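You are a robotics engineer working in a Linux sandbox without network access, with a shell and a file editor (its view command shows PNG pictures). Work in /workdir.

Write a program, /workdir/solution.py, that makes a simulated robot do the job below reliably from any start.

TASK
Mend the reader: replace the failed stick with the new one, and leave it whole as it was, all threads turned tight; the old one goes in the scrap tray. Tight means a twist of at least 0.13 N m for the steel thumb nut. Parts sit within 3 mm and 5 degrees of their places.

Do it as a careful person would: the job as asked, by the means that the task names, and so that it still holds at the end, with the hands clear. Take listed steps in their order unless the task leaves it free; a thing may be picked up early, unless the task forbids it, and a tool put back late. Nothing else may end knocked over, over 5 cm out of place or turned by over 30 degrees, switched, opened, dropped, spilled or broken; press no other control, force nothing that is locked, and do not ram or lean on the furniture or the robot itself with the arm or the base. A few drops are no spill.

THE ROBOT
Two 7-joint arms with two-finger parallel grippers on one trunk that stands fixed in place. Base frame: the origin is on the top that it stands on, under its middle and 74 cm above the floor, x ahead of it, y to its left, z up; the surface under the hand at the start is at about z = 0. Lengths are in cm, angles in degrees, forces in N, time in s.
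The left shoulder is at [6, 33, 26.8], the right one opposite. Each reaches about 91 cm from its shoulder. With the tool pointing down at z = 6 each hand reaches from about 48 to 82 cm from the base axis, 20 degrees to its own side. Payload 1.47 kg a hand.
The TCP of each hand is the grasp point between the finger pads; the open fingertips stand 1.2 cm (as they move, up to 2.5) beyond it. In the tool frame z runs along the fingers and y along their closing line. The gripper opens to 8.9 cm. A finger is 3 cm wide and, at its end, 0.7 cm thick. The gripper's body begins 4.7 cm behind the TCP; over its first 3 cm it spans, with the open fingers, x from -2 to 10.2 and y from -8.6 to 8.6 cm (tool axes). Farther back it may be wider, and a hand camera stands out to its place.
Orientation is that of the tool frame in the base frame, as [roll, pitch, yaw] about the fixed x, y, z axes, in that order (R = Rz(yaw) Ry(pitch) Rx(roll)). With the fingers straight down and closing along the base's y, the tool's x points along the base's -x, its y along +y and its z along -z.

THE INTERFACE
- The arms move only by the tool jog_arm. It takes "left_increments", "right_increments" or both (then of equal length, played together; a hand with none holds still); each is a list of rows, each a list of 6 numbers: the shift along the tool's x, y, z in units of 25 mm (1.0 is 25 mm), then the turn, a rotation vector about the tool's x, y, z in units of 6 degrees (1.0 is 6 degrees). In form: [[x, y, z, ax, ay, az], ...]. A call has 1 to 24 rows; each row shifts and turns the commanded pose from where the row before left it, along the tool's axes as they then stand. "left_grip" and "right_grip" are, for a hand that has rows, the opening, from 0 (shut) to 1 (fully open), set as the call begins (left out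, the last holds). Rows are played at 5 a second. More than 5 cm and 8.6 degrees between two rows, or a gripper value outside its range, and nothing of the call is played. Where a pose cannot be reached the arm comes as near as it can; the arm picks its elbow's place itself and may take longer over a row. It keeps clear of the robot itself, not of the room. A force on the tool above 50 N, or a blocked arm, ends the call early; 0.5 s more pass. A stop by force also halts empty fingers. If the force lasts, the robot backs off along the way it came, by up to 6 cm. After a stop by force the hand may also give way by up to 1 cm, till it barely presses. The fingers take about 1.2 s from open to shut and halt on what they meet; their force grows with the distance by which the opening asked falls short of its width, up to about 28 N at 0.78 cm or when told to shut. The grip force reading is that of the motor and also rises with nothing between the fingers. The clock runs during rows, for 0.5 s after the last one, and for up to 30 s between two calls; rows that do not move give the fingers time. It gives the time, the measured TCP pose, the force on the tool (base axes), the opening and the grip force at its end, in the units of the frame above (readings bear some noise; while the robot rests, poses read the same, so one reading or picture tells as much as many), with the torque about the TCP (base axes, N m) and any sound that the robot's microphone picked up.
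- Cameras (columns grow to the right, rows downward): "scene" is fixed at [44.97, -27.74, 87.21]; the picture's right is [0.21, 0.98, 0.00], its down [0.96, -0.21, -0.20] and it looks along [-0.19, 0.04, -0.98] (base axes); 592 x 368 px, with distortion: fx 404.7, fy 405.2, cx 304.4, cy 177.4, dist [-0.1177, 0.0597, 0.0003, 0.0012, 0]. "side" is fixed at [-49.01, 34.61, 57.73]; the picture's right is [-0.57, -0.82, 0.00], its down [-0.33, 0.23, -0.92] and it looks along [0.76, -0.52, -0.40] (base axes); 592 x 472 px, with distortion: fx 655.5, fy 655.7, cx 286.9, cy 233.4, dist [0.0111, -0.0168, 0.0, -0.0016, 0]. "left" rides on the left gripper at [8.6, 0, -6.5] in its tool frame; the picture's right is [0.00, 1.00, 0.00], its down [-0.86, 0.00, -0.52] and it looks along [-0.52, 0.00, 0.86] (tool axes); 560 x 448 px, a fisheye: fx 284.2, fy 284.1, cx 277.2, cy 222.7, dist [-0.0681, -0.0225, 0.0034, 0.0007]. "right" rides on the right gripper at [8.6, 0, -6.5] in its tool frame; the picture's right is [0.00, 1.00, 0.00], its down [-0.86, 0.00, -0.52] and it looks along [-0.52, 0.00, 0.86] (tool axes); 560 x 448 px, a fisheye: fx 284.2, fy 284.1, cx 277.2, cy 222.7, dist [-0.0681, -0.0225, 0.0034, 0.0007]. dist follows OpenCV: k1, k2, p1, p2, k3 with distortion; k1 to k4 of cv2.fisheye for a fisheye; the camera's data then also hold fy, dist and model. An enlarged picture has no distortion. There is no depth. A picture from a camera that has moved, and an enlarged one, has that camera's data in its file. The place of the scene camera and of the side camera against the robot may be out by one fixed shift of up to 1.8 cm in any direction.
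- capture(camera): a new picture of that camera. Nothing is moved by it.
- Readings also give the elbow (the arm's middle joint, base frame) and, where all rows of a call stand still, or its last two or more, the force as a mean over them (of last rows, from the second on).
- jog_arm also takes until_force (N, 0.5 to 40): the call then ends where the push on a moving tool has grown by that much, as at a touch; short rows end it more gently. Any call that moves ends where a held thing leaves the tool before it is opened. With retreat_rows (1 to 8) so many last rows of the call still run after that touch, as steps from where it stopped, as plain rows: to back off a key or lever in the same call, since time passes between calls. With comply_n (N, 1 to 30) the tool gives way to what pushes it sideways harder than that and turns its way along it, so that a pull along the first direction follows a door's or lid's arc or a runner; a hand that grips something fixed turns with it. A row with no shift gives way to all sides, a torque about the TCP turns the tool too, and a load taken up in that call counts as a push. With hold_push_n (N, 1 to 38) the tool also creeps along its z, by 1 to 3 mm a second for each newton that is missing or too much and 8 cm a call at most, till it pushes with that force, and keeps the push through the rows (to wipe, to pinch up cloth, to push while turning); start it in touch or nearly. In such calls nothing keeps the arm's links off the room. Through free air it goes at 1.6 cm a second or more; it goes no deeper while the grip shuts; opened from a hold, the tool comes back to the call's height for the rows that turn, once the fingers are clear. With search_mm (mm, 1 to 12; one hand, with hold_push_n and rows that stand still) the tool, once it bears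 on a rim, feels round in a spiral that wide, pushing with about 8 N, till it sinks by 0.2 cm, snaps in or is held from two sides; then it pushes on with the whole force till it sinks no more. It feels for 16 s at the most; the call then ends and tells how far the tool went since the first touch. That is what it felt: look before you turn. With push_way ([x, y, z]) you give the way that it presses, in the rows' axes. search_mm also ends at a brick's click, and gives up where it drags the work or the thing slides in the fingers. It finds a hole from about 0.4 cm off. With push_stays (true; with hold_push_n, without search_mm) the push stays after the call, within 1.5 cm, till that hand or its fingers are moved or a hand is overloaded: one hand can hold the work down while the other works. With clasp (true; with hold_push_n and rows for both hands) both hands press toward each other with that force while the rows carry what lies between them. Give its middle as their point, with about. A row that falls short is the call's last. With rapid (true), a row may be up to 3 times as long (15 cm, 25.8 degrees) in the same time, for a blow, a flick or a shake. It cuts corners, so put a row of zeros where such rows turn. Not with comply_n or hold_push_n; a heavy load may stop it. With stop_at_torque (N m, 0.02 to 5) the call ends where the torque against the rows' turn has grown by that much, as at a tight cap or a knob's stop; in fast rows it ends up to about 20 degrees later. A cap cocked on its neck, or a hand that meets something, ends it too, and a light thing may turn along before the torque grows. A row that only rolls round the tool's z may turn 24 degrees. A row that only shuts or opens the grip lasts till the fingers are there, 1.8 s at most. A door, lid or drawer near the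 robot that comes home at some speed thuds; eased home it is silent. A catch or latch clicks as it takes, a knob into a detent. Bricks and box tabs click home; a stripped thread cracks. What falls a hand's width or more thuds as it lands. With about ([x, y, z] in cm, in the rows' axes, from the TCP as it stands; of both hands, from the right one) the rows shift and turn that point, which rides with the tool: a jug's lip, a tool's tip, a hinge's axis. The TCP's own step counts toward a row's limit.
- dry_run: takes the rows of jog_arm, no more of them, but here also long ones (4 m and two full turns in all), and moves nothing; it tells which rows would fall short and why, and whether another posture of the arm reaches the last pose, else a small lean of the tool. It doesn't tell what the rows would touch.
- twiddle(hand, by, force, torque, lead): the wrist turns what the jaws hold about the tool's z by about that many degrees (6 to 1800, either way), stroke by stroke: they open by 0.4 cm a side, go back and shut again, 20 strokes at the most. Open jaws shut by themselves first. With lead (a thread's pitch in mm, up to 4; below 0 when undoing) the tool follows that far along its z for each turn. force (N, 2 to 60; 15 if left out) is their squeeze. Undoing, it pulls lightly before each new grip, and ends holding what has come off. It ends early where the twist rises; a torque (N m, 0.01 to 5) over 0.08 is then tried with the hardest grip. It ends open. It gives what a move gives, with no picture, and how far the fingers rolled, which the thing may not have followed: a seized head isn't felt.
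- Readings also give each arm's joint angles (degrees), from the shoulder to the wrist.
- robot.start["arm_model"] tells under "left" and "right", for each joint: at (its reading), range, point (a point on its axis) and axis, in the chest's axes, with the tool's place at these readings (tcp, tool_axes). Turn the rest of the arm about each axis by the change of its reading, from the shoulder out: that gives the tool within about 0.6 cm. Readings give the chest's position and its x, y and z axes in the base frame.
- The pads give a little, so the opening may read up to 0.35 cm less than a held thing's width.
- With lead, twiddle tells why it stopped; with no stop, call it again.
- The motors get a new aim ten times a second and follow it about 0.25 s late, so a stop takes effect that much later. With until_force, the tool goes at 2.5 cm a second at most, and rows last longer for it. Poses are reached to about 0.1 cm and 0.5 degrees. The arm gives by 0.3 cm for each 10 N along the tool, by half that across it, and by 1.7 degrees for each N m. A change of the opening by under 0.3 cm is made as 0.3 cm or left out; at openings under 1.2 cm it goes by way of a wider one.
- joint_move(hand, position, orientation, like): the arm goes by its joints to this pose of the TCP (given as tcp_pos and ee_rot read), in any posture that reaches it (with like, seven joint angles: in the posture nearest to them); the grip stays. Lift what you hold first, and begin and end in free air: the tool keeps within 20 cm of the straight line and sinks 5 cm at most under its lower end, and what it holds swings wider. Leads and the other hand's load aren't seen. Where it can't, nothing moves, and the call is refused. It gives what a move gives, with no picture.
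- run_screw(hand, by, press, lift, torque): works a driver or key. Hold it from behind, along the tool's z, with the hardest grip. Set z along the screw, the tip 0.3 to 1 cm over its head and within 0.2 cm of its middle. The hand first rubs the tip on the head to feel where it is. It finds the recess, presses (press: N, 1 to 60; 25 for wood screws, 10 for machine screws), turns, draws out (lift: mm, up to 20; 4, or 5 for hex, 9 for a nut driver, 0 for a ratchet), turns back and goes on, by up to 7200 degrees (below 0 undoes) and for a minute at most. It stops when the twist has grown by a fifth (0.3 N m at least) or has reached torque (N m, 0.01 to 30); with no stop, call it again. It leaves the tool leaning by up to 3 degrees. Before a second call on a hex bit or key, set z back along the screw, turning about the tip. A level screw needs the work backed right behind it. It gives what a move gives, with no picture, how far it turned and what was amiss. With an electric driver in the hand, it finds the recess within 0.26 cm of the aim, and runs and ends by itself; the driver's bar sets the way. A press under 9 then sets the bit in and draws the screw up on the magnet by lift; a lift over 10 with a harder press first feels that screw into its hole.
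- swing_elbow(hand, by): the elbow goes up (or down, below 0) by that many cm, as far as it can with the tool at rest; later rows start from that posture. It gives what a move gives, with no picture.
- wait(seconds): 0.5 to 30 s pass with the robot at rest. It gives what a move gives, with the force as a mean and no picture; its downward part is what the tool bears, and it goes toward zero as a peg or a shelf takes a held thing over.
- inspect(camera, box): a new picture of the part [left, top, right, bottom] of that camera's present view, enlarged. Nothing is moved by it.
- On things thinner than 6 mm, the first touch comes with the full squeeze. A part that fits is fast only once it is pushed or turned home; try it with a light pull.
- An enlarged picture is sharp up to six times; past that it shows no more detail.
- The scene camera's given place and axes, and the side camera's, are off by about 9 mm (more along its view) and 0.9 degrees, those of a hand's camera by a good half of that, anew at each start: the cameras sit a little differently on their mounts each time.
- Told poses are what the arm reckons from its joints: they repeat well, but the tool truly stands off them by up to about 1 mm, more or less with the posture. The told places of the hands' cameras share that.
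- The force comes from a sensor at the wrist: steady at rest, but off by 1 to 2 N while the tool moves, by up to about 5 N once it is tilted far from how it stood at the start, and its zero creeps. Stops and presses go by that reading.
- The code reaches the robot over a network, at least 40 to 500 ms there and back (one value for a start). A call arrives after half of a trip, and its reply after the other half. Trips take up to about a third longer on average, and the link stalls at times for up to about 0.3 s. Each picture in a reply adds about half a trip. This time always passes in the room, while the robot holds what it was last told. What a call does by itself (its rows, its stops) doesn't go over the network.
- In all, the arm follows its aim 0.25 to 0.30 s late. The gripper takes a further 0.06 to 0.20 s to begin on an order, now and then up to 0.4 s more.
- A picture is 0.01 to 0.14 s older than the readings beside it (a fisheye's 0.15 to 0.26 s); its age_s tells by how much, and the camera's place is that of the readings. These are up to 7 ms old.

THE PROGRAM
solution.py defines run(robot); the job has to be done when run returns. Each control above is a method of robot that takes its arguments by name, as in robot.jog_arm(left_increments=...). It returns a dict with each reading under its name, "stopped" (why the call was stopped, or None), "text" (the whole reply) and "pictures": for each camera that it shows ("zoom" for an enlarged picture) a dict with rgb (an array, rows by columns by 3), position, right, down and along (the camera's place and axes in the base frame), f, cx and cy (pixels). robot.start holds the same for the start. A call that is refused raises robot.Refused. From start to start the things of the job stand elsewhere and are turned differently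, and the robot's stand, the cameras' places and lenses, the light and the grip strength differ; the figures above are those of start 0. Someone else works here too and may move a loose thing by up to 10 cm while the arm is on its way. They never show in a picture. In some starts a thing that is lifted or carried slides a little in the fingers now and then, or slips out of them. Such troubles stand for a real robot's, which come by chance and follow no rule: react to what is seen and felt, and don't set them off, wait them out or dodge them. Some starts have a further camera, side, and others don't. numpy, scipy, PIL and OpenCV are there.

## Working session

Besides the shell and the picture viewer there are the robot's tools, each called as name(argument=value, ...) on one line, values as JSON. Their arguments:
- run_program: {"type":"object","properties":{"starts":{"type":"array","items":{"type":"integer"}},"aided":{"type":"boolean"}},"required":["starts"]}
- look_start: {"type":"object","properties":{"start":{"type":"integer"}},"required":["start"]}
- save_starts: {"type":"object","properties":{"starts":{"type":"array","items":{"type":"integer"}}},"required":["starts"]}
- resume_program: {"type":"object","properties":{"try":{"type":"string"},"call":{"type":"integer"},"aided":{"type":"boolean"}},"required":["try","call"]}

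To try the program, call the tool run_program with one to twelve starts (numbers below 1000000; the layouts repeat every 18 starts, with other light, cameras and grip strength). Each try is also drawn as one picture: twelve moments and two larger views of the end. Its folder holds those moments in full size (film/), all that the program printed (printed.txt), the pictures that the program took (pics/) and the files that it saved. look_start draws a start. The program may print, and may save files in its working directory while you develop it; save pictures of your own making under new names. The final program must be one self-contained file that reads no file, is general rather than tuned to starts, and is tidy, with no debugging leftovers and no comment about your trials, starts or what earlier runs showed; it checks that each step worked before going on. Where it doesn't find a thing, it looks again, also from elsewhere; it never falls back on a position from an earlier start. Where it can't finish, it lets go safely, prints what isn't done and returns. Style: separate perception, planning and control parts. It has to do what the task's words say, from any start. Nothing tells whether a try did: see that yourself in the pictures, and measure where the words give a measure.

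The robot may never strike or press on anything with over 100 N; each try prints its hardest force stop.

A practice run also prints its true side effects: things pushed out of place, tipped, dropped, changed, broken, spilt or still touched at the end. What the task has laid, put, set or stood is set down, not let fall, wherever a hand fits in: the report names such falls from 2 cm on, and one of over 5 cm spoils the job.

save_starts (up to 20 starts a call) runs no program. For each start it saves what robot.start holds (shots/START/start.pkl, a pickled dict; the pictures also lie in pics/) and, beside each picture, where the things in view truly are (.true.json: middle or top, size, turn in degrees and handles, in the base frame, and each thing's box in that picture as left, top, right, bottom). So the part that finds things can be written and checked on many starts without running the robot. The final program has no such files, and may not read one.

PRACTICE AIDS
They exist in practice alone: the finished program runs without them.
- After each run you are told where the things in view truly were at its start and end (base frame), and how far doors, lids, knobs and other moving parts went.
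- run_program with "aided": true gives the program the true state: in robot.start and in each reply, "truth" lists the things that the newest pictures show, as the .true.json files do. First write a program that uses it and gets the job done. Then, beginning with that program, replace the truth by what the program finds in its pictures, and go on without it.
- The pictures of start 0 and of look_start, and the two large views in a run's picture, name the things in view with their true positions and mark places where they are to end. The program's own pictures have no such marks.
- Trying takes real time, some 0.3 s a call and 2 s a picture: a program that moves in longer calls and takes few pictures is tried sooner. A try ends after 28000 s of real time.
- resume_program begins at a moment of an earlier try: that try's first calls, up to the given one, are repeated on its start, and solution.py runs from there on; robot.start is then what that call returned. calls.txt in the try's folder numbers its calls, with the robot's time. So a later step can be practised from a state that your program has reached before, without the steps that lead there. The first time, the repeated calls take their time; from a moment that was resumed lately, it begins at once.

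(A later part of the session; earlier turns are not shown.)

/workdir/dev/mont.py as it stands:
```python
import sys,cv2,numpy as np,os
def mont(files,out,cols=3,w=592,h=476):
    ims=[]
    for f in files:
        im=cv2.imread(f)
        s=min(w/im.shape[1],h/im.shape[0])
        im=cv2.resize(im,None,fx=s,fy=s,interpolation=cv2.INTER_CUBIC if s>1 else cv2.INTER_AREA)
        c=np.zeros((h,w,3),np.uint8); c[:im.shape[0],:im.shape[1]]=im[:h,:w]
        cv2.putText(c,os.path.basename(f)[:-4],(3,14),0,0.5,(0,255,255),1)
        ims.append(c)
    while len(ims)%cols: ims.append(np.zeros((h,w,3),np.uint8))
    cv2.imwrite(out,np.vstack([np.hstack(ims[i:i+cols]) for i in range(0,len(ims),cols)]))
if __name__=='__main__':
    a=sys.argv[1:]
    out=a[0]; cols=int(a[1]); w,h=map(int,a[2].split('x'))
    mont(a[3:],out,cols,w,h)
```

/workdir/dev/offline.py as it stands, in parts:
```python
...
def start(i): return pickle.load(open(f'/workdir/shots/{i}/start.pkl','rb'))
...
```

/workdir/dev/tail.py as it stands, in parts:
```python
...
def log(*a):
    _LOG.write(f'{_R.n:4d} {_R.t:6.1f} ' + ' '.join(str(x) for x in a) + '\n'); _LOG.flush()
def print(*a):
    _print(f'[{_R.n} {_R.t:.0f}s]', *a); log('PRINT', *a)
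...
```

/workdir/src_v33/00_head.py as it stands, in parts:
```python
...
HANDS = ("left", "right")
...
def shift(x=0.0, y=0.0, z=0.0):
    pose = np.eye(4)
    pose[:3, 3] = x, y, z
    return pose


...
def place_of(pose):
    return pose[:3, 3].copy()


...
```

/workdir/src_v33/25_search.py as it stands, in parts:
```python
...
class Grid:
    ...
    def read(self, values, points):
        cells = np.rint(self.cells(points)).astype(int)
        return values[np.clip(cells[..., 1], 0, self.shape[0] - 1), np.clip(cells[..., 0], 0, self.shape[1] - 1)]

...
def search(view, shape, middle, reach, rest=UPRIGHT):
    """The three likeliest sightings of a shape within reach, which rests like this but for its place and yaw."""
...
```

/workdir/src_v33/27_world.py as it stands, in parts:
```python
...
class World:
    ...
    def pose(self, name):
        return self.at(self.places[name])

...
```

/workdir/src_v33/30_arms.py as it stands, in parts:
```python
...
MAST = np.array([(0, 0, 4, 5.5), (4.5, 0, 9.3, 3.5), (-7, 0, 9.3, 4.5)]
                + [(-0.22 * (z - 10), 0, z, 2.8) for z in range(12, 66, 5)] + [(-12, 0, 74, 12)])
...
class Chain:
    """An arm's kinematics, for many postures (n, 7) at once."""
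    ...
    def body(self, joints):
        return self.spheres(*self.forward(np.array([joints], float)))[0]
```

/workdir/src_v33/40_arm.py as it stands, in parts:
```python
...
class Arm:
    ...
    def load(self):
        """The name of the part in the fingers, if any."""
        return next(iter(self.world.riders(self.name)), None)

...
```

```bash
cd /workdir && grep -h -E "REFIT .* on (left|right)" runs/03[0-3]*/log.txt -H | sed -e 's/runs\///; s/\/log.txt:/ /; s/  */ /g; s/\[ /[/g; s/ \]/]/g' | awk '{print}' | sort -k5,6 -s | cut -c1-170 | grep -E "plug|nut" | head -70
```

```text
031_start20 166 321.8 REFIT first nut on right True rating 0.98 moved [-0.05 -0.03 -0.12 0.05 -0.42 -0.] ERR [-0.13 -0.1 -0.09] yaw 89.0 tilt 0
031_start20 593 1135.4 REFIT first nut on left True rating 0.86 moved [-0.1 0. -0.06 -0.02 0.22 -0.] ERR [-0.06 -0.05 -0.08] yaw -61.5 tilt 0
031_start21 167 281.2 REFIT first nut on left True rating 0.90 moved [-0.16 0.02 0.1 -0.04 2.03 0.] ERR [-0.01 -0.13 0.22] yaw 86.1 tilt 0
031_start22 179 348.0 REFIT first nut on right True rating 0.98 moved [-0.03 0.01 -0.06 -0.02 -0.44 0.] ERR [0.15 -0.08 -0.08] yaw -85.8 tilt 0
031_start22 582 1160.1 REFIT first nut on right True rating 0.98 moved [-0.13 0. -0.07 0.01 0.25 0.] ERR [0.03 -0.14 -0.05] yaw 64.0 tilt 0
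031_start23 175 313.2 REFIT first nut on left True rating 0.98 moved [0.11 0.02 -0.1 -0.05 0.52 -0.] ERR [0.1 0.2 -0.09] yaw 81.0 tilt 0
033_start25 196 356.9 REFIT first nut on right True rating 0.97 moved [-0.04 -0.01 -0.08 0.01 -0.56 0.] ERR [0.05 0. -0.06] yaw 82.3 tilt 0
033_start26 221 379.6 REFIT first nut on left True rating 0.96 moved [-0.05 0.01 0.03 -0.03 1.03 -0.] ERR [-0.04 0.05 -0.02] yaw 84.4 tilt 0
033_start28 177 309.1 REFIT first nut on right True rating 0.98 moved [-0.04 -0.01 -0.05 0.03 -0.56 -0.] ERR [0.06 -0.07 -0.03] yaw 85.6 tilt 0
033_start29 170 292.7 REFIT first nut on right True rating 0.98 moved [0.12 0. -0.13 -0.02 0.15 -0.] ERR [-0.15 0.11 -0.09] yaw 81.0 tilt 0
033_start31 180 385.6 REFIT first nut on left True rating 0.98 moved [0. 0.01 -0.06 -0.03 0.57 -0.] ERR [-0.01 0.09 -0.06] yaw -88.6 tilt 0
033_start32 174 319.2 REFIT first nut on right True rating 0.95 moved [-0.01 0.01 -0.05 -0.03 -0.42 0.] ERR [-0.07 -0.03 -0.01] yaw 83.5 tilt 0
033_start34 187 326.3 REFIT first nut on right True rating 0.98 moved [-0.08 -0. -0.11 -0. -0.16 0.] ERR [0.2 0.03 -0.09] yaw 81.5 tilt 0
031_start20 365 705.5 REFIT plug on left True rating 0.94 moved [0.01 -0.01 -0. 0.01 2.2 -0.] ERR [-0.02 -0.04 0.03] yaw -0.1 tilt 1
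031_start20 524 1008.7 REFIT plug on left True rating 0.90 moved [0.12 0. -0.16 -0.01 -2.2 -0.] ERR [-0.12 -0.08 -0.13] yaw -60.6 tilt 0
031_start21 413 708.8 REFIT plug on left True rating 0.88 moved [0.06 0. -0.02 -0. 2.71 -0.] ERR [0.01 0.06 0.06] yaw -0.3 tilt 3
031_start22 380 760.0 REFIT plug on left True rating 0.92 moved [0.04 -0. -0.01 0. 4.44 -0.] ERR [-0.06 0.04 0.01] yaw -0.9 tilt 3
031_start22 517 1032.4 REFIT plug on right True rating 0.87 moved [-0.07 0.01 -0.14 -0.01 -2.56 0.] ERR [0.14 0.14 -0.13] yaw -59.6 tilt 0
031_start23 382 674.9 REFIT plug on left True rating 0.91 moved [-0.06 0. 0.04 -0. 4.42 -0.] ERR [0. 0.02 0.06] yaw -0.2 tilt 3
033_start25 408 738.3 REFIT plug on left True rating 0.91 moved [0.11 0.01 -0.09 -0.01 3.54 -0.] ERR [-0.04 0.1 -0.1] yaw -0.7 tilt 1
033_start25 593 1084.1 REFIT plug on left True rating 0.86 moved [-0.11 -0.01 -0.17 0.01 -2.79 -0.] ERR [-0.06 0.09 -0.14] yaw -32.3 tilt 0
033_start25 621 1124.5 REFIT plug on left True rating 0.82 moved [-0.08 -0. 0.21 0. -0.7 0.] ERR [-0.11 0.14 -0.09] yaw -35.4 tilt 2
033_start25 647 1162.0 REFIT plug on left True rating 0.84 moved [0. -0. 0.01 0. -0.42 -0.] ERR [-0.06 0.08 -0.07] yaw -36.3 tilt 3
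033_start25 673 1199.7 REFIT plug on left True rating 0.86 moved [-0. -0. 0.01 0. -0.23 -0.] ERR [-0.04 0.12 -0.06] yaw -36.9 tilt 2
033_start26 424 769.4 REFIT plug on left True rating 0.93 moved [-0.05 0. 0.04 -0. 3.07 -0.] ERR [-0.02 0.05 0.02] yaw 0.3 tilt 1
033_start28 380 659.0 REFIT plug on left True rating 0.95 moved [-0.01 0.01 0.06 -0.01 3.16 -0.] ERR [-0.12 -0.04 0.05] yaw -0.4 tilt 2
033_start28 530 905.0 REFIT plug on left True rating 0.94 moved [-0.13 -0.01 -0.16 0.01 2.5 -0.] ERR [-0.07 0.19 -0.13] yaw 30.5 tilt 0
033_start29 380 654.1 REFIT plug on left True rating 0.86 moved [0.24 0.01 -0.17 -0.01 3.69 -0.] ERR [0.01 -0.38 -0.21] yaw 0.1 tilt 6
033_start29 450 752.0 REFIT plug on right True rating 0.92 moved [0.12 -0. -0.13 0. -3.7 -0.] ERR [-0.12 0.11 -0.17] yaw -84.6 tilt 88
033_start29 479 803.6 REFIT plug on right True rating 0.94 moved [0.18 -0. -0.13 0. -4.66 -0.] ERR [0.01 -0.14 -0.2] yaw -79.7 tilt 87
033_start29 508 854.2 REFIT plug on right True rating 0.93 moved [-0.11 0. -0. -0.02 1.37 -0.] ERR [-0.04 0.1 0.04] yaw 87.7 tilt 88
033_start29 561 939.0 REFIT plug on right True rating 0.94 moved [0.3 -0. -0.17 0.01 -1.02 -0.] ERR [0.02 -0.12 -0.18] yaw -87.3 tilt 91
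033_start29 592 997.5 REFIT plug on right True rating 0.68 moved [-0.1 -0. 0. 0. 1.38 -0.] ERR [0.01 -0.02 0.08] yaw -9.1 tilt 2
033_start31 392 853.6 REFIT plug on left True rating 0.88 moved [0.06 0.01 -0.07 -0.01 3.92 -0.] ERR [-0.06 0.07 -0.07] yaw -0.4 tilt 2
033_start31 572 1257.4 REFIT plug on left True rating 0.93 moved [-0.17 -0.01 -0.14 0.01 2.12 -0.] ERR [-0.04 0.17 -0.15] yaw -30.1 tilt 0
033_start34 440 803.0 REFIT plug on left True rating 0.90 moved [-0.02 0.01 0.05 -0.01 2.18 -0.] ERR [0.05 -0.04 0.07] yaw -0.4 tilt 1
033_start34 664 1203.6 REFIT plug on left True rating 0.77 moved [-0.02 0. -0.05 -0. 2.6 -0.] ERR [0.1 -0.06 -0.03] yaw 20.3 tilt 0
031_start20 290 552.1 REFIT second nut on right True rating 0.80 moved [-0.05 -0.02 -0.14 0.05 -0.61 -0.] ERR [-0.15 -0.2 -0.07] yaw -85.0 tilt 0
031_start20 830 1602.4 REFIT second nut on right True rating 0.98 moved [-0.11 -0.02 -0.09 0.04 -0.4 -0.] ERR [-0.04 -0.17 -0.08] yaw 34.9 tilt 1
031_start21 292 480.5 REFIT second nut on left True rating 0.92 moved [-0.15 0.02 0.1 -0.04 1.61 0.] ERR [0.03 -0.13 0.1] yaw 88.8 tilt 0
031_start22 303 587.5 REFIT second nut on right True rating 0.98 moved [-0.1 0.01 -0.14 -0.01 -0.31 -0.] ERR [-0.03 -0.04 -0.13] yaw -84.6 tilt 0
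031_start22 748 1493.4 REFIT second nut on right True rating 0.98 moved [-0.12 0. -0.11 0.03 0.02 -0.] ERR [0.06 -0.12 -0.11] yaw 36.4 tilt 0
031_start23 299 518.6 REFIT second nut on left True rating 0.95 moved [0.1 0.02 -0.1 -0.04 0.38 -0.] ERR [0.08 0.12 -0.13] yaw 85.1 tilt 0
033_start25 320 570.7 REFIT second nut on right True rating 0.98 moved [-0. -0.01 -0.03 0.03 -0.75 -0.] ERR [0.05 0. -0.01] yaw 80.8 tilt 0
033_start26 345 605.5 REFIT second nut on left True rating 0.96 moved [0.03 0.02 -0.03 -0.04 0.9 -0.] ERR [0.01 0.15 -0.08] yaw 84.8 tilt 0
033_start28 302 514.1 REFIT second nut on right True rating 0.98 moved [0.02 -0.01 -0.06 0.01 -0.54 -0.] ERR [0.07 -0.07 -0.04] yaw 82.9 tilt 0
033_start29 295 496.3 REFIT second nut on right True rating 0.98 moved [-0.09 -0. -0.13 0.01 -0.35 -0.] ERR [0.01 -0.18 -0.11] yaw 83.0 tilt 0
033_start31 305 636.6 REFIT second nut on left True rating 0.94 moved [0.03 0.01 -0.03 -0.02 0.74 -0.] ERR [0.01 -0.06 -0.] yaw -89.3 tilt 0
033_start32 299 541.4 REFIT second nut on right True rating 0.91 moved [0. 0.01 -0.07 -0.03 -0.68 0.] ERR [0.01 0.02 -0.03] yaw 85.8 tilt 0
033_start34 311 538.4 REFIT second nut on right True rating 0.98 moved [-0.16 -0. -0.15 0.02 -0.32 -0.] ERR [0.11 -0.03 -0.2] yaw 86.5 tilt 0
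```

```bash
cd /workdir && python3 dev/mont.py dev/m.png 3 560x448 runs/033_start29/o_0379.jpg runs/033_start29/o_0380.jpg runs/033_start29/o_0403.jpg && ls runs/033_start29/film | head -20
```

```text
00_0s.png
01_41s.png
02_85s.png
03_117s.png
04_185s.png
05_291s.png
06_404s.png
07_558s.png
08_694s.png
09_859s.png
10_1006s.png
11_1228s.png
```

View /workdir/dev/m.png

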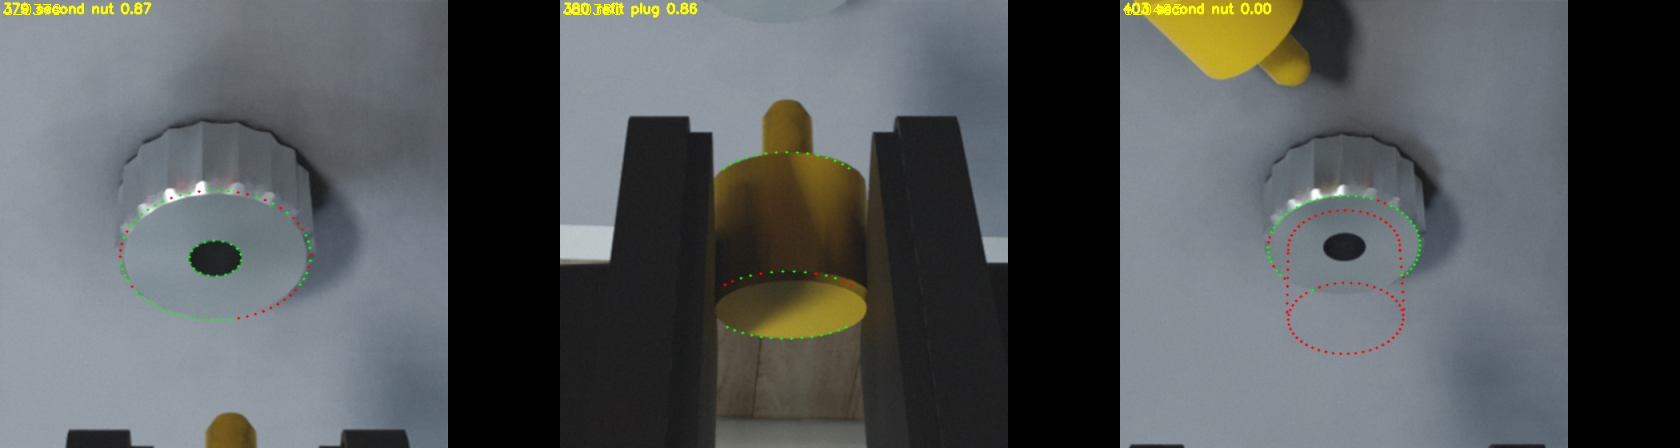

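```bash
cd /workdir && python3 dev/mont.py dev/m.png 3 592x472 runs/033_start29/film/05_291s.png runs/033_start26/film/05*.png runs/033_start31/film/05*.png runs/033_start25/film/05*.png runs/033_start27/film/05*.png runs/033_start34/film/05*.png; python3 -c "
import cv2; print(cv2.imread('/workdir/runs/033_start29/film/05_291s.png').shape)"
```

```text
(400, 640, 3)
```

View /workdir/dev/m.png

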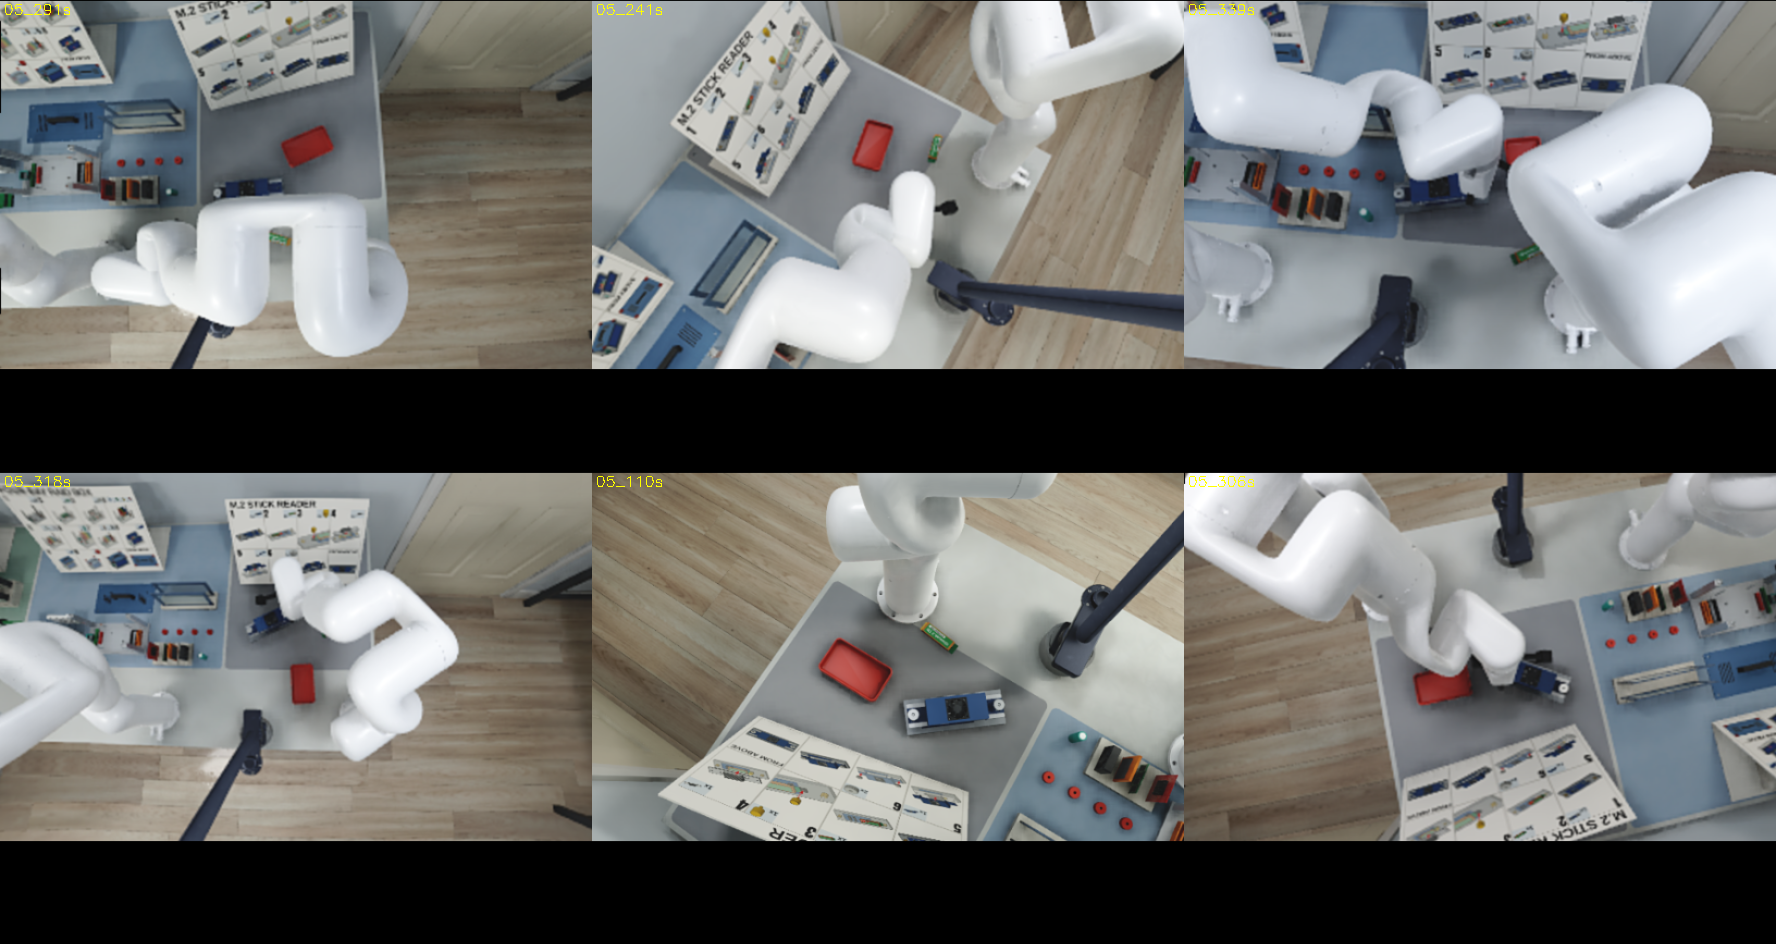

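```bash
cd /workdir && cat > dev/t_gaps.py <<'EOF'
exec(open('/workdir/dev/offline.py').read())
import re
names=['col']*3+['up%d'%i for i in range(5)]+['fore%d'%i for i in range(8)]+['wr%d'%i for i in range(4)]+['hand%d'%i for i in range(5)]
def gap(a,b):
    d=np.linalg.norm(a[:,None,:3]-b[None,:,:3],axis=2)-a[:,None,3]-b[None,:,3]; i,j=np.unravel_index(d.argmin(),d.shape); return d[i,j],i,j
rows=[]
for run in sys.argv[1:]:
  for d in sorted(glob.glob(f'/workdir/runs/{run}*')):
    try: st=pickle.load(open(d+'/start.pkl','rb'))
    except Exception: continue
    ch={h[0]:Chain(st['arm_model'][h],st['chest position']) for h in HANDS}
    q={h[0]:np.array(st[h+'_joint angles']) for h in HANDS}; pose={}
    for l in open(d+'/log.txt'):
        m=re.match(r'\s*(\d+)\s+([\d.]+)\s+(jog_a|joint) ([lr]) (\d+) \[(.*?)\].*-> \[(.*?)\] \[(.*?)\]',l)
        if not m: continue
        h=m[4]; P=shift(*eval(m[7])); P[:3,:3]=Rotation.from_euler('xyz',eval(m[8]),degrees=True).as_matrix()
        s=np.array(m[6].split(),float); short=0
        if h in pose and m[3]=='jog_a' and np.abs(s[3:]).max()<25 and 'STOP' not in l: short=np.linalg.norm(s[:3])-np.linalg.norm(place_of(P)-place_of(pose[h]))
        pose[h]=P
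        mq=re.search(r' q \[(.*?)\]',l)
        if not mq: continue
        q[h]=np.array(mq[1].split(),float); o='r' if h=='l' else 'l'
        A=ch[h].body(q[h]); B=ch[o].body(q[o])
        gm=gap(A[3:],MAST); go=gap(A[3:],B); gs=gap(A[16:],A[:8])
        rows.append((d.split('/')[-1],m[1],h,short,gm,go,gs,q[h],place_of(P)))
for r in rows:
    if r[3]>1.2 or min(r[4][0],r[5][0],r[6][0])<3:
        print(r[0],r[1],r[2],f'short {r[3]:5.1f}',f'mast {r[4][0]:5.1f} {names[3+r[4][1]]}-{r[4][2]}',f'other {r[5][0]:5.1f} {names[3+r[5][1]]}-{names[r[5][2]]}',f'self {r[6][0]:5.1f} {names[16+r[6][1]]}-{names[r[6][2]]}',r[7].astype(int),r[8].round(0))
EOF
python3 dev/t_gaps.py 031 033 | cut -c1-170 | head -150
```

```text
031_start20 337 l short  -0.1 mast  19.7 up1-6 other   2.8 hand4-hand3 self  22.5 wr0-up3 [ 41   0   0 140  23  42  72] [34.  4. 10.]
031_start20 339 r short  -0.1 mast  16.7 hand1-1 other   2.2 hand3-hand1 self  13.3 wr0-up0 [  63    1  -24  152   65   40 -136] [28. -4.  6.]
031_start20 385 l short   0.0 mast  18.9 fore5-14 other   2.9 hand0-fore6 self  30.5 wr1-up4 [ 61 -11  -3 111  -1  81 -73] [29. -2. 34.]
031_start20 388 r short   0.1 mast  18.9 up2-7 other   2.9 hand4-hand1 self  27.0 wr0-up3 [ 30  23  10 122  36  47 -38] [37.  3.  4.]
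031_start20 409 l short   0.0 mast  15.0 hand1-1 other   2.3 wr2-fore6 self  26.2 wr1-up3 [ 60   4   5 131 -17  52 -54] [28. -3. 12.]
031_start20 411 r short   0.0 mast  19.2 up1-6 other   2.6 hand1-wr0 self  32.2 wr1-up4 [33  0 11 99  0 81 -5] [40.  0. 34.]
031_start20 486 r short  -0.0 mast  17.1 hand1-1 other   2.8 hand4-hand1 self  13.3 wr0-up0 [ 33  -1   1 155  44  44 128] [ 26. -10.   4.]
031_start20 817 r short   1.5 mast  19.8 fore2-14 other  32.4 fore0-fore2 self  23.4 hand1-up1 [-122  -28   33  120   15   84   32] [ 13. -69.  34.]
031_start20 819 r short   0.0 mast  -0.3 fore5-11 other   5.4 wr3-fore2 self  21.9 hand3-up2 [-29 -59  60 104  51 107 106] [17.  9. 34.]
031_start20 820 r short   0.1 mast  -1.2 fore6-11 other   2.3 wr3-fore2 self  21.6 hand3-up2 [-24 -60  60 103  52 108 110] [12. 10. 34.]
031_start20 821 r short   0.0 mast  10.8 fore6-14 other   2.4 wr3-fore2 self  29.2 hand3-up3 [ 77  -9   4 108   1  81 152] [12. 10. 34.]
031_start21 345 r short   0.0 mast  13.9 hand1-1 other   2.7 hand1-hand1 self  16.7 wr0-up0 [ 52   7  -2 145  69  37  48] [26.  3.  6.]
031_start21 383 r short  -0.0 mast  13.5 hand1-1 other   2.5 hand1-hand1 self  16.7 wr0-up0 [ 50   7   0 145  68  38  48] [26.  3.  6.]
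031_start21 459 r short   2.3 mast  19.8 hand1-1 other  34.6 fore6-fore2 self  18.3 wr0-up0 [ 138    3 -103  145   44   50   94] [30. -5.  9.]
031_start21 465 r short  -0.0 mast  17.0 hand1-1 other   1.2 hand1-hand1 self  18.1 wr0-up0 [ 150  -16 -110  148   30   32  105] [28. -3.  5.]
031_start21 483 l short  -0.0 mast  14.4 hand1-1 other   2.0 hand1-hand4 self  18.3 wr1-up0 [ 53 -16   2 152   1  43 142] [26.  5. 12.]
031_start21 485 r short  -0.2 mast   7.3 fore4-14 other   2.4 hand1-wr2 self  25.4 hand3-up0 [ 152   46 -130  118   34   94  110] [30. -6. 34.]
031_start22 351 l short   0.0 mast  16.1 fore4-14 other   2.3 hand1-wr1 self  21.5 hand1-up1 [ 11 -32  24 125  12  85 118] [30. 10. 34.]
031_start22 352 l short  -0.1 mast  18.8 up1-6 other  -0.2 hand1-hand1 self  10.6 wr0-up0 [ 18 -21  20 162  36  34  96] [30. 12. 10.]
031_start22 354 r short   0.0 mast  17.8 hand1-1 other   2.8 hand1-hand1 self  20.1 wr0-up0 [ 34  12  11 139  60  39  49] [30.  3.  6.]
031_start22 398 r short  -0.0 mast  17.2 hand1-1 other   3.0 hand4-hand4 self  25.9 wr1-up3 [ 53   8   5 132  -2  41 151] [30.  5.  9.]
031_start22 400 l short  -0.0 mast  19.0 up1-6 other   1.0 hand4-hand4 self   4.6 wr0-up0 [ 26 -13   7 168  76  28  51] [28. 14.  5.]
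031_start22 422 r short   0.1 mast  18.3 hand1-1 other   1.5 hand1-hand4 self  26.8 wr1-up3 [ 52   6   6 129  -1  46 150] [30.  5. 12.]
031_start22 424 l short   0.0 mast  15.1 fore4-14 other   0.6 hand1-wr2 self  18.6 hand1-up1 [  2 -39  23 129  14  88 107] [31. 16. 34.]
031_start22 475 l short  -0.1 mast  18.9 up1-6 other   2.5 hand4-hand1 self   8.9 wr0-up1 [  9  -6  26 161  56  23  71] [33. 13.  5.]
031_start23 59 l short   0.0 mast  12.8 fore6-14 other   0.3 hand3-up4 self  31.7 wr1-up4 [ 72  -4   2 103   0  81 -36] [ 18. -11.  34.]
031_start23 352 r short  -0.1 mast  11.5 hand1-1 other   2.2 hand1-hand1 self  11.1 wr0-up0 [ 42  -5   0 158  53  46  38] [20. -6.  6.]
031_start23 402 l short   0.1 mast  14.7 hand1-1 other   2.2 hand4-hand4 self  11.0 wr0-up0 [ 33  -1  15 156  71  28  53] [26.  3.  5.]
031_start23 421 r short  -0.0 mast   9.9 hand1-1 other   2.3 hand1-hand4 self   9.4 hand3-up1 [ -44   55  109  150  -56   68 -144] [21. -4. 12.]
033_start25 370 l short   0.0 mast  21.7 fore4-14 other  -1.5 hand4-hand4 self  25.3 wr1-up3 [ 72   5 -24 134   3  41 162] [35.  1. 10.]
033_start25 372 r short  -0.0 mast  18.9 up1-6 other   1.3 hand1-hand1 self  21.5 wr0-up0 [ 23  12   2 137  54  46  45] [38. -6.  6.]
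033_start25 402 r short   0.0 mast  18.8 up1-6 other   2.9 hand1-hand4 self  22.6 wr0-up3 [ 19   1  -2 135  44  57  50] [ 41. -10.  14.]
033_start25 467 l short   0.0 mast  20.0 up2-8 other   2.3 hand4-hand4 self  28.3 wr1-up3 [ 60  13 -10 124   3  43 165] [37. -4. 10.]
033_start25 469 r short  -0.1 mast  18.8 up1-6 other   1.3 hand4-hand1 self  20.1 wr0-up0 [ 19  10   1 141  46  44  45] [ 39. -12.   5.]
033_start25 489 l short  -0.0 mast  20.4 up2-8 other   1.6 hand1-hand4 self  28.5 wr1-up3 [ 60  10 -10 123   2  47 165] [37. -4. 12.]
033_start25 491 r short   0.0 mast  18.8 up1-6 other   2.4 hand1-wr2 self  28.5 hand1-up1 [ 15 -19  10 118   3  81  86] [ 40. -16.  34.]
033_start25 549 l short  -0.0 mast  20.6 fore4-14 other   2.7 hand4-hand4 self  28.3 wr1-up3 [ 75  14 -26 124   9  44 160] [37. -4. 10.]
033_start25 551 r short  -0.0 mast  18.8 up1-6 other   1.2 hand4-hand4 self  20.1 wr0-up0 [ 16   9   4 141  46  43  46] [ 39. -12.   5.]
033_start25 576 l short   0.0 mast  20.2 fore4-14 other   0.8 hand1-hand4 self  29.1 wr1-up4 [ 75  13 -26 120   7  49 162] [37. -4. 12.]
033_start25 577 r short   0.0 mast  18.8 up1-6 other   2.7 hand4-hand4 self  21.4 wr0-up0 [ 12   0   1 140  37  53  50] [ 40. -16.  11.]
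033_start25 578 r short   0.0 mast  18.8 up1-6 other   1.7 hand1-wr2 self  28.9 hand1-up1 [ 12 -18  12 116   4  82  86] [ 40. -16.  34.]
033_start25 726 r short   0.0 mast  -1.2 fore5-11 other   0.8 wr2-fore2 self  26.0 hand3-up2 [-29 -56  66  98  51 105  93] [14. 13. 34.]
033_start25 727 r short   5.4 mast  -1.2 fore5-11 other   0.8 wr2-fore2 self  26.0 hand3-up2 [-29 -56  66  98  51 105  93] [14. 13. 34.]
033_start25 729 r short  26.8 mast  -1.2 fore5-11 other   0.8 wr2-fore2 self  26.0 hand3-up2 [-29 -56  66  98  51 105  93] [14. 13. 34.]
033_start25 732 r short   0.0 mast  10.6 fore6-14 other   0.7 wr2-fore2 self  31.8 wr1-up4 [ 76  -3   4 102   0  81 132] [14. 13. 34.]
033_start25 734 r short   7.5 mast  10.6 fore6-14 other   0.7 wr2-fore2 self  31.8 wr1-up4 [ 76  -3   4 102   0  81 132] [14. 13. 34.]
033_start25 736 r short  26.8 mast  10.7 fore6-14 other   0.5 wr2-fore2 self  31.7 wr1-up4 [ 76  -3   4 103   0  81 133] [14. 13. 34.]
033_start25 739 r short   0.0 mast  10.6 fore6-14 other   0.7 wr2-fore2 self  31.8 wr1-up4 [ 76  -3   4 102   0  81 133] [14. 13. 34.]
033_start25 741 r short   7.3 mast  10.6 fore6-14 other   0.7 wr2-fore2 self  31.8 wr1-up4 [ 76  -3   4 102   0  81 133] [14. 13. 34.]
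033_start25 743 r short  27.1 mast  10.6 fore6-14 other   0.7 wr2-fore2 self  31.8 wr1-up4 [ 76  -3   4 102   0  81 133] [14. 13. 34.]
033_start25 746 r short   6.9 mast  10.3 fore6-14 other   0.6 wr3-fore2 self  32.1 wr1-up4 [ 76  -3   4 100   0  83 133] [14. 13. 35.]
033_start26 398 r short  -0.0 mast   7.9 hand1-1 other   2.5 hand1-hand1 self  13.8 wr0-up0 [ 52   1   0 152  58  44  41] [19. -1.  6.]
033_start26 488 r short  -0.0 mast  10.1 hand1-1 other   2.8 hand4-hand1 self  13.3 hand3-col [ 42   0   5 154  38  47 124] [19. -7.  4.]
033_start26 534 l short   1.3 mast  17.0 up2-6 other   1.8 wr2-up2 self  34.5 wr1-up4 [ 40  58  55  78 -49  68  24] [ 23. -29.   7.]
033_start26 535 l short  20.3 mast  18.8 up2-7 other  -0.9 wr2-up4 self  31.9 wr1-up2 [ 27  44  66  92 -42  72  25] [ 21. -23.  17.]
033_start26 536 l short   0.0 mast  11.9 fore6-14 other   0.2 hand3-up4 self  32.4 wr1-up4 [69  0  7 98  0 82  1] [ 18. -14.  34.]
033_start26 537 l short  18.3 mast  13.9 fore4-14 other  -2.0 wr2-fore0 self  32.4 wr1-up4 [73 15  3 98 -1 67  2] [ 19. -20.  23.]
033_start26 538 l short  -0.0 mast  12.3 fore6-14 other   1.1 hand3-up4 self  32.4 wr1-up4 [71  0  4 98  0 82  1] [ 18. -14.  34.]
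033_start26 539 l short   0.0 mast  12.3 fore6-14 other   1.1 hand3-up4 self  32.4 wr1-up4 [71  0  4 98  0 82  1] [ 18. -14.  34.]
033_start26 540 l short  18.2 mast  13.5 fore4-14 other  -2.1 wr2-fore0 self  32.4 wr1-up4 [76 15  0 98  0 67  1] [ 19. -20.  23.]
033_start26 543 l short   7.0 mast  13.4 fore4-14 other  -2.6 wr2-fore0 self  32.5 wr1-up4 [76 15  0 97  0 68  1] [ 19. -20.  24.]
033_start27 24 l short   0.0 mast  14.3 fore6-14 other   1.1 hand3-up4 self  32.4 wr1-up4 [ 50   0  20  98   0  82 -60] [ 22. -12.  34.]
033_start27 55 r short   0.0 mast   2.2 fore3-11 other  25.5 fore0-fore2 self  24.5 hand1-up0 [-76 -53 -45 123 -35  98  38] [-22. -49.  34.]
033_start27 183 l short  13.2 mast  14.4 hand1-1 other  -0.7 wr2-up2 self  29.9 wr1-up4 [ 65  20  12 115  -6  45  28] [ 18. -18.   9.]
033_start27 184 l short  23.5 mast  14.2 hand1-1 other  -0.3 wr2-up2 self  29.9 wr1-up4 [ 64  18  13 115  -5  48  28] [ 18. -17.  11.]
033_start27 186 l short   0.0 mast  11.9 fore6-14 other   2.9 hand1-up2 self  32.4 wr1-up4 [68  0  8 98  0 82 24] [ 18. -14.  34.]
033_start27 188 l short   7.1 mast  10.1 fore6-14 other   1.4 hand1-up4 self  32.0 wr1-up4 [ 70  -2  11 101   0  81  28] [ 14. -13.  34.]
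033_start27 190 l short  28.8 mast  10.1 fore6-14 other   1.4 hand1-up4 self  32.0 wr1-up4 [ 70  -2  11 101   0  81  28] [ 14. -13.  34.]
033_start27 193 l short   0.0 mast  10.1 fore6-14 other   1.4 hand1-up4 self  32.0 wr1-up4 [ 70  -2  11 101   0  81  28] [ 14. -13.  34.]
033_start27 195 l short   7.1 mast  10.1 fore6-14 other   1.4 hand1-up4 self  32.0 wr1-up4 [ 70  -2  11 101   0  81  28] [ 14. -13.  34.]
033_start27 197 l short  28.9 mast  10.1 fore6-14 other   1.4 hand1-up4 self  32.0 wr1-up4 [ 70  -2  11 101   0  81  28] [ 14. -13.  34.]
033_start27 198 l short  28.9 mast  10.1 fore6-14 other   1.4 hand1-up4 self  32.0 wr1-up4 [ 70  -2  11 101   0  81  28] [ 14. -13.  34.]
033_start27 200 l short   0.0 mast  10.1 fore6-14 other   1.4 hand1-up4 self  32.0 wr1-up4 [ 70  -2  11 101   0  81  28] [ 14. -13.  34.]
033_start27 202 l short   7.1 mast  10.1 fore6-14 other   1.4 hand1-up4 self  32.0 wr1-up4 [ 70  -2  11 101   0  81  28] [ 14. -13.  34.]
033_start27 204 l short  29.0 mast  10.1 fore6-14 other   1.4 hand1-up4 self  32.0 wr1-up4 [ 70  -2  11 101   0  81  28] [ 14. -13.  34.]
033_start27 206 l short   0.0 mast  10.1 fore6-14 other   1.4 hand1-up4 self  32.0 wr1-up4 [ 70  -2  11 101   0  81  28] [ 14. -13.  34.]
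033_start27 208 l short   7.1 mast  10.1 fore6-14 other   1.4 hand1-up4 self  32.0 wr1-up4 [ 70  -2  11 101   0  81  28] [ 14. -13.  34.]
033_start27 210 l short  29.0 mast  10.1 fore6-14 other   1.4 hand1-up4 self  32.0 wr1-up4 [ 70  -2  11 101   0  81  28] [ 14. -13.  34.]
033_start28 351 l short  -0.1 mast  11.7 hand1-1 other   1.3 hand1-hand1 self   4.0 wr0-up1 [ 25 -39  36 172  51  39 109] [21.  9. 10.]
033_start28 353 r short  -0.0 mast   9.8 hand1-1 other   2.6 hand1-hand1 self  13.2 wr0-up0 [ 38   1  15 152  68  37  46] [22.  1.  6.]
033_start28 405 r short   1.5 mast  18.9 fore3-14 other  19.5 fore0-fore4 self  21.7 hand1-up1 [-118  -32   32  123   16   85   37] [ 15. -66.  34.]
033_start28 406 r short   1.4 mast   7.8 fore0-9 other   9.2 fore3-fore4 self  20.6 hand1-up2 [-89 -55  52 117  41 101  65] [ 42. -35.  34.]
033_start28 407 r short   3.2 mast   1.0 fore4-10 other  -1.2 hand4-fore6 self  18.7 hand3-up2 [-36 -65  52 113  50 110 104] [24.  1. 34.]
033_start28 410 r short  -0.1 mast   2.1 fore5-8 other   3.4 hand1-hand1 self   6.0 wr0-up1 [-20 -76  77 151  86  82  95] [21.  0. 10.]
033_start28 412 l short  -0.0 mast   9.9 fore1-10 other   3.0 hand4-hand1 self  10.7 wr0-up1 [-60 -37  97 144  53  77  87] [24. 11.  4.]
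033_start28 430 r short  -0.0 mast   2.8 fore5-8 other   4.0 hand1-hand4 self   6.3 wr0-up1 [-19 -76  73 151  82  84  96] [21.  0. 12.]
033_start28 438 r short  -0.1 mast   2.0 fore5-11 other  14.3 hand4-fore0 self  18.1 hand3-up2 [-30 -63  51 115  47 108 107] [22.  0. 34.]
033_start28 483 l short  -0.0 mast   9.2 hand1-1 other   2.8 hand1-hand1 self  17.3 wr1-up0 [ 58 -12   5 154   1  38 154] [22.  3. 10.]
033_start28 485 r short  -0.0 mast  13.8 hand1-1 other   1.8 hand1-hand1 self  13.3 wr0-up0 [ 51   0  -8 154  50  40  88] [24. -5.  5.]
033_start28 513 l short  -0.0 mast  10.1 hand1-1 other   1.5 hand1-hand4 self  18.5 hand3-col [ 57 -14   7 150   2  44 154] [21.  2. 12.]
033_start28 515 r short  -0.2 mast  19.5 up1-6 other   1.9 hand1-wr2 self  22.2 hand3-up0 [ 38 -30   8 126   5  84 137] [27. -8. 34.]
033_start28 573 r short   0.0 mast   3.1 fore6-12 other  -0.8 hand3-up4 self  26.9 hand1-up2 [-19 -42  70 101  39  95 -51] [14. 12. 34.]
033_start28 574 r short   3.7 mast   2.4 fore6-12 other  -0.3 hand3-up4 self  26.9 hand1-up2 [-17 -42  70 101  39  95 -51] [13. 12. 34.]
033_start28 576 r short  26.5 mast   2.4 fore6-12 other  -0.3 hand3-up4 self  26.9 hand1-up2 [-17 -42  70 101  39  95 -51] [13. 12. 34.]
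033_start28 580 r short   3.8 mast   2.4 fore6-12 other  -0.3 hand3-up4 self  26.9 hand1-up2 [-17 -42  70 101  39  95 -51] [13. 12. 34.]
033_start28 582 r short  26.5 mast   2.4 fore6-12 other  -0.3 hand3-up4 self  26.9 hand1-up2 [-17 -42  70 101  39  95 -51] [13. 12. 34.]
033_start28 586 r short   3.8 mast   2.4 fore6-12 other  -0.3 hand3-up4 self  26.9 hand1-up2 [-17 -42  70 101  39  95 -51] [13. 12. 34.]
033_start28 588 r short  26.5 mast   2.4 fore6-12 other  -0.3 hand3-up4 self  26.9 hand1-up2 [-17 -42  70 101  39  95 -51] [13. 12. 34.]
033_start28 591 r short   7.5 mast   2.5 fore6-12 other  -0.5 hand3-up4 self  26.9 hand1-up2 [-18 -42  70 100  39  96 -51] [13. 12. 35.]
033_start29 350 r short   0.1 mast  15.7 hand1-1 other   2.7 hand1-hand1 self  10.8 wr0-up0 [ 23  -5  11 158  56  46  38] [24. -9.  6.]
033_start29 418 l short   2.0 mast  15.5 up2-7 other  10.8 wr1-fore0 self  35.6 wr1-up4 [ 55  61  25  22 -15  82 157] [ 41. -34.  28.]
033_start29 423 l short  24.3 mast  15.6 up2-7 other  11.4 wr1-fore0 self  35.6 wr1-up4 [ 54  60  25  23 -14  82 157] [ 41. -33.  29.]
033_start29 501 r short   0.0 mast   2.5 fore4-8 other  20.2 fore3-fore2 self  10.6 wr1-col [130  55 -78 166   8  45 114] [ 30. -39.   7.]
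033_start29 507 r short   0.1 mast   2.6 fore0-9 other  16.5 fore3-fore2 self  16.3 wr1-col [112  59 -72 154   8  42 111] [ 36. -37.   6.]
033_start29 514 r short   0.0 mast   1.9 fore1-8 other  16.7 fore3-fore2 self  16.7 wr1-col [115  60 -75 154   7  45 110] [ 36. -37.   8.]
033_start29 515 r short  -0.0 mast   1.7 fore1-9 other  18.4 fore3-fore2 self  16.8 wr1-up0 [123  60 -88 155   3  51 105] [ 36. -37.  13.]
033_start29 649 l short  -0.0 mast  15.8 hand1-1 other   2.9 hand4-hand1 self  24.1 hand3-col [ 38  16   7 132  24  56 120] [27.  2.  4.]
033_start29 705 l short   1.5 mast  20.2 fore2-14 other  33.8 fore0-fore2 self  24.3 hand1-up1 [-122  -26   34  118   14   84   34] [13. 69. 34.]
033_start29 707 l short   0.0 mast  -1.3 fore5-11 other   1.8 wr2-fore2 self  23.5 hand3-up2 [-31 -56  66  98  51 105 112] [ 16. -12.  34.]
033_start29 708 l short   3.1 mast  -1.2 fore5-11 other   0.8 wr2-fore2 self  23.4 hand3-up2 [-29 -56  66  98  52 105 113] [ 14. -13.  34.]
033_start29 710 l short  25.7 mast  -1.2 fore5-11 other   0.7 wr2-fore2 self  23.0 hand3-up2 [-28 -57  66 100  52 104 113] [ 14. -13.  33.]
033_start29 713 l short   0.0 mast  10.9 fore6-14 other   1.1 wr2-fore2 self  31.0 hand3-up3 [ 73  -3   6 102   0  81 153] [ 14. -13.  34.]
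033_start29 717 l short  26.6 mast  10.7 fore6-14 other   0.5 wr2-fore2 self  30.9 hand3-up3 [ 73  -3   7 103   1  80 153] [ 14. -13.  34.]
033_start29 720 l short   0.0 mast  10.5 fore6-14 other   0.7 wr2-fore2 self  31.0 hand3-up3 [ 73  -3   7 102   1  81 153] [ 14. -13.  34.]
033_start29 724 l short  25.7 mast  10.8 fore6-14 other   0.3 wr2-fore2 self  30.9 hand3-up3 [ 73  -3   7 104   1  79 153] [ 14. -13.  33.]
033_start29 727 l short   6.0 mast  11.8 fore6-14 other   0.9 wr3-fore2 self  30.9 hand3-up3 [131  -5 -49 101  -3  82 156] [ 14. -13.  35.]
033_start31 313 l short   0.0 mast   4.8 fore6-14 other   2.9 wr3-fore2 self  32.0 hand3-up2 [ 70   0  26  98   0  82 139] [  0. -15.  34.]
033_start31 315 l short   0.0 mast   4.8 fore6-14 other   2.9 wr3-fore2 self  32.0 hand3-up2 [ 70   0  26  98   0  82 139] [  0. -15.  34.]
033_start31 335 r short  11.8 mast   9.4 wr1-9 other   1.5 wr2-fore2 self  29.2 wr1-up2 [ 68   1  20 116  -1  62 136] [ 9. 14. 22.]
033_start31 367 r short  -0.0 mast  16.3 hand1-1 other   1.5 hand4-hand4 self   6.4 wr0-up0 [ 92 -16 -53 165  71  20  50] [26. -8.  6.]
033_start31 413 l short  -0.0 mast  13.2 hand1-1 other   2.7 hand4-hand4 self  24.7 wr1-up3 [ 87   5 -24 136   3  40 161] [26. -5. 10.]
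033_start31 415 r short  -0.0 mast  19.1 up1-6 other   0.6 hand4-hand4 self   7.6 wr0-up0 [ 30  -8   1 163  66  32  49] [ 30. -12.   5.]
033_start31 432 l short  -0.0 mast  14.5 hand1-1 other   1.2 hand1-hand4 self  25.0 wr1-up3 [ 85   1 -23 135   1  44 163] [26. -5. 12.]
033_start31 434 r short   0.0 mast  17.0 fore4-14 other   2.9 hand1-wr2 self  19.4 hand1-up1 [  8 -38  18 130  11  86 100] [ 31. -16.  34.]
033_start31 447 l short  -0.0 mast  14.1 hand1-1 other   2.1 hand4-hand4 self  24.7 wr1-up3 [ 87   4 -25 136   2  40 162] [26. -5. 10.]
033_start31 449 r short   0.0 mast  19.3 up1-6 other   1.3 hand4-hand4 self   7.6 wr0-up0 [ 34  -8  -4 163  66  31  49] [ 30. -12.   5.]
033_start31 468 l short   0.0 mast  14.0 hand1-1 other   2.0 hand1-hand4 self  24.7 wr1-up3 [ 86   0 -23 136   0  43 164] [26. -4. 12.]
033_start31 506 l short   0.0 mast   9.2 fore6-8 other   2.6 hand1-col self  29.6 wr1-up4 [ 87  24  -5 117  -6  26  27] [ 15. -23.   8.]
033_start31 530 l short  -0.1 mast  13.5 hand1-1 other   3.0 hand4-hand4 self  24.4 wr1-up3 [ 86   4 -24 137   2  40 162] [26. -5. 10.]
033_start31 532 r short   0.1 mast  19.3 up1-6 other   1.5 hand4-hand4 self   7.6 wr0-up0 [ 34  -8  -4 163  66  31  50] [ 29. -12.   5.]
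033_start31 555 l short   0.0 mast  14.1 hand1-1 other   1.6 hand1-hand4 self  25.3 wr1-up3 [ 85   2 -22 134   1  45 163] [26. -5. 12.]
033_start31 557 r short   0.0 mast  18.3 fore4-14 other   2.2 hand1-wr2 self  19.8 hand1-up1 [ 13 -37  15 130   9  86 103] [ 31. -16.  34.]
033_start31 618 r short   0.0 mast   3.8 fore6-14 other   0.3 wr3-fore2 self  28.2 hand1-up2 [-20 -36  75  98  34  92 -70] [15. 13. 34.]
033_start31 619 r short   5.4 mast   3.8 fore6-14 other   0.3 wr3-fore2 self  28.2 hand1-up2 [-20 -36  75  98  34  92 -70] [15. 13. 34.]
033_start31 621 r short  26.0 mast   4.0 fore6-14 other  -0.1 hand3-up4 self  28.2 hand1-up2 [-21 -35  75  97  34  93 -70] [15. 13. 35.]
033_start31 626 r short   6.2 mast   4.2 fore6-14 other   0.4 hand3-up4 self  27.9 hand1-up2 [-20 -36  75  99  34  92 -70] [15. 13. 34.]
033_start31 628 r short  25.1 mast   3.6 fore6-14 other  -0.3 hand3-up4 self  28.5 hand1-up2 [-22 -35  75  95  34  94 -70] [15. 13. 36.]
033_start31 633 r short   6.2 mast   4.2 fore6-14 other   0.4 hand3-up4 self  27.9 hand1-up2 [-20 -36  75  99  34  92 -70] [15. 13. 34.]
033_start31 635 r short  21.8 mast   2.6 fore6-14 other  -0.8 hand3-fore2 self  28.6 hand1-up2 [-24 -33  75  89  32  99 -68] [15. 13. 39.]
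033_start31 638 r short   8.0 mast   2.6 fore6-14 other  -0.8 hand3-fore2 self  28.6 hand1-up2 [-24 -33  75  89  32  99 -68] [15. 13. 39.]
033_start32 396 l short   0.3 mast  18.6 fore4-14 other  -0.5 hand1-wr2 self  32.2 wr1-up4 [ 46  -1  10  99   0  81 128] [33. -6. 34.]
033_start32 398 l short  28.0 mast  18.6 fore4-14 other  -0.5 hand1-wr2 self  32.2 wr1-up4 [ 46  -1  10  99   0  81 128] [33. -6. 34.]
033_start32 405 l short  28.0 mast  18.6 fore4-14 other  -0.6 hand1-wr2 self  32.1 wr1-up4 [ 46  -1  10 100   0  81 128] [33. -6. 34.]
033_start32 412 l short  28.0 mast  18.6 fore4-14 other  -0.6 hand1-wr2 self  32.1 wr1-up4 [ 46  -1  10 100   0  81 128] [33. -6. 34.]
033_start32 416 r short   1.6 mast  18.8 up1-6 other  -3.0 hand4-hand2 self  17.3 wr0-up0 [ 16 -26  16 148  39  56  78] [31. -7. 20.]
033_start33 23 l short   0.0 mast  12.7 fore6-14 other   2.7 wr3-fore0 self  32.4 wr1-up4 [  62    0   12   98    0   81 -105] [ 19. -13.  34.]
033_start33 24 l short   7.9 mast  15.2 fore4-14 other  -4.0 wr2-fore0 self  33.4 wr1-up4 [  64   19   13   89   -4   73 -102] [ 22. -22.  25.]
033_start33 25 l short   0.0 mast  12.7 fore6-14 other   2.7 wr3-fore0 self  32.4 wr1-up4 [  61    0   13   98    0   81 -105] [ 19. -13.  34.]
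033_start33 26 l short   0.0 mast  12.7 fore6-14 other   2.7 wr3-fore0 self  32.4 wr1-up4 [  61    0   13   98    0   81 -105] [ 19. -13.  34.]
033_start33 27 l short   7.9 mast  15.7 fore4-14 other  -3.1 wr2-fore0 self  33.4 wr1-up4 [  62   19   14   89   -5   73 -102] [ 22. -22.  25.]
```

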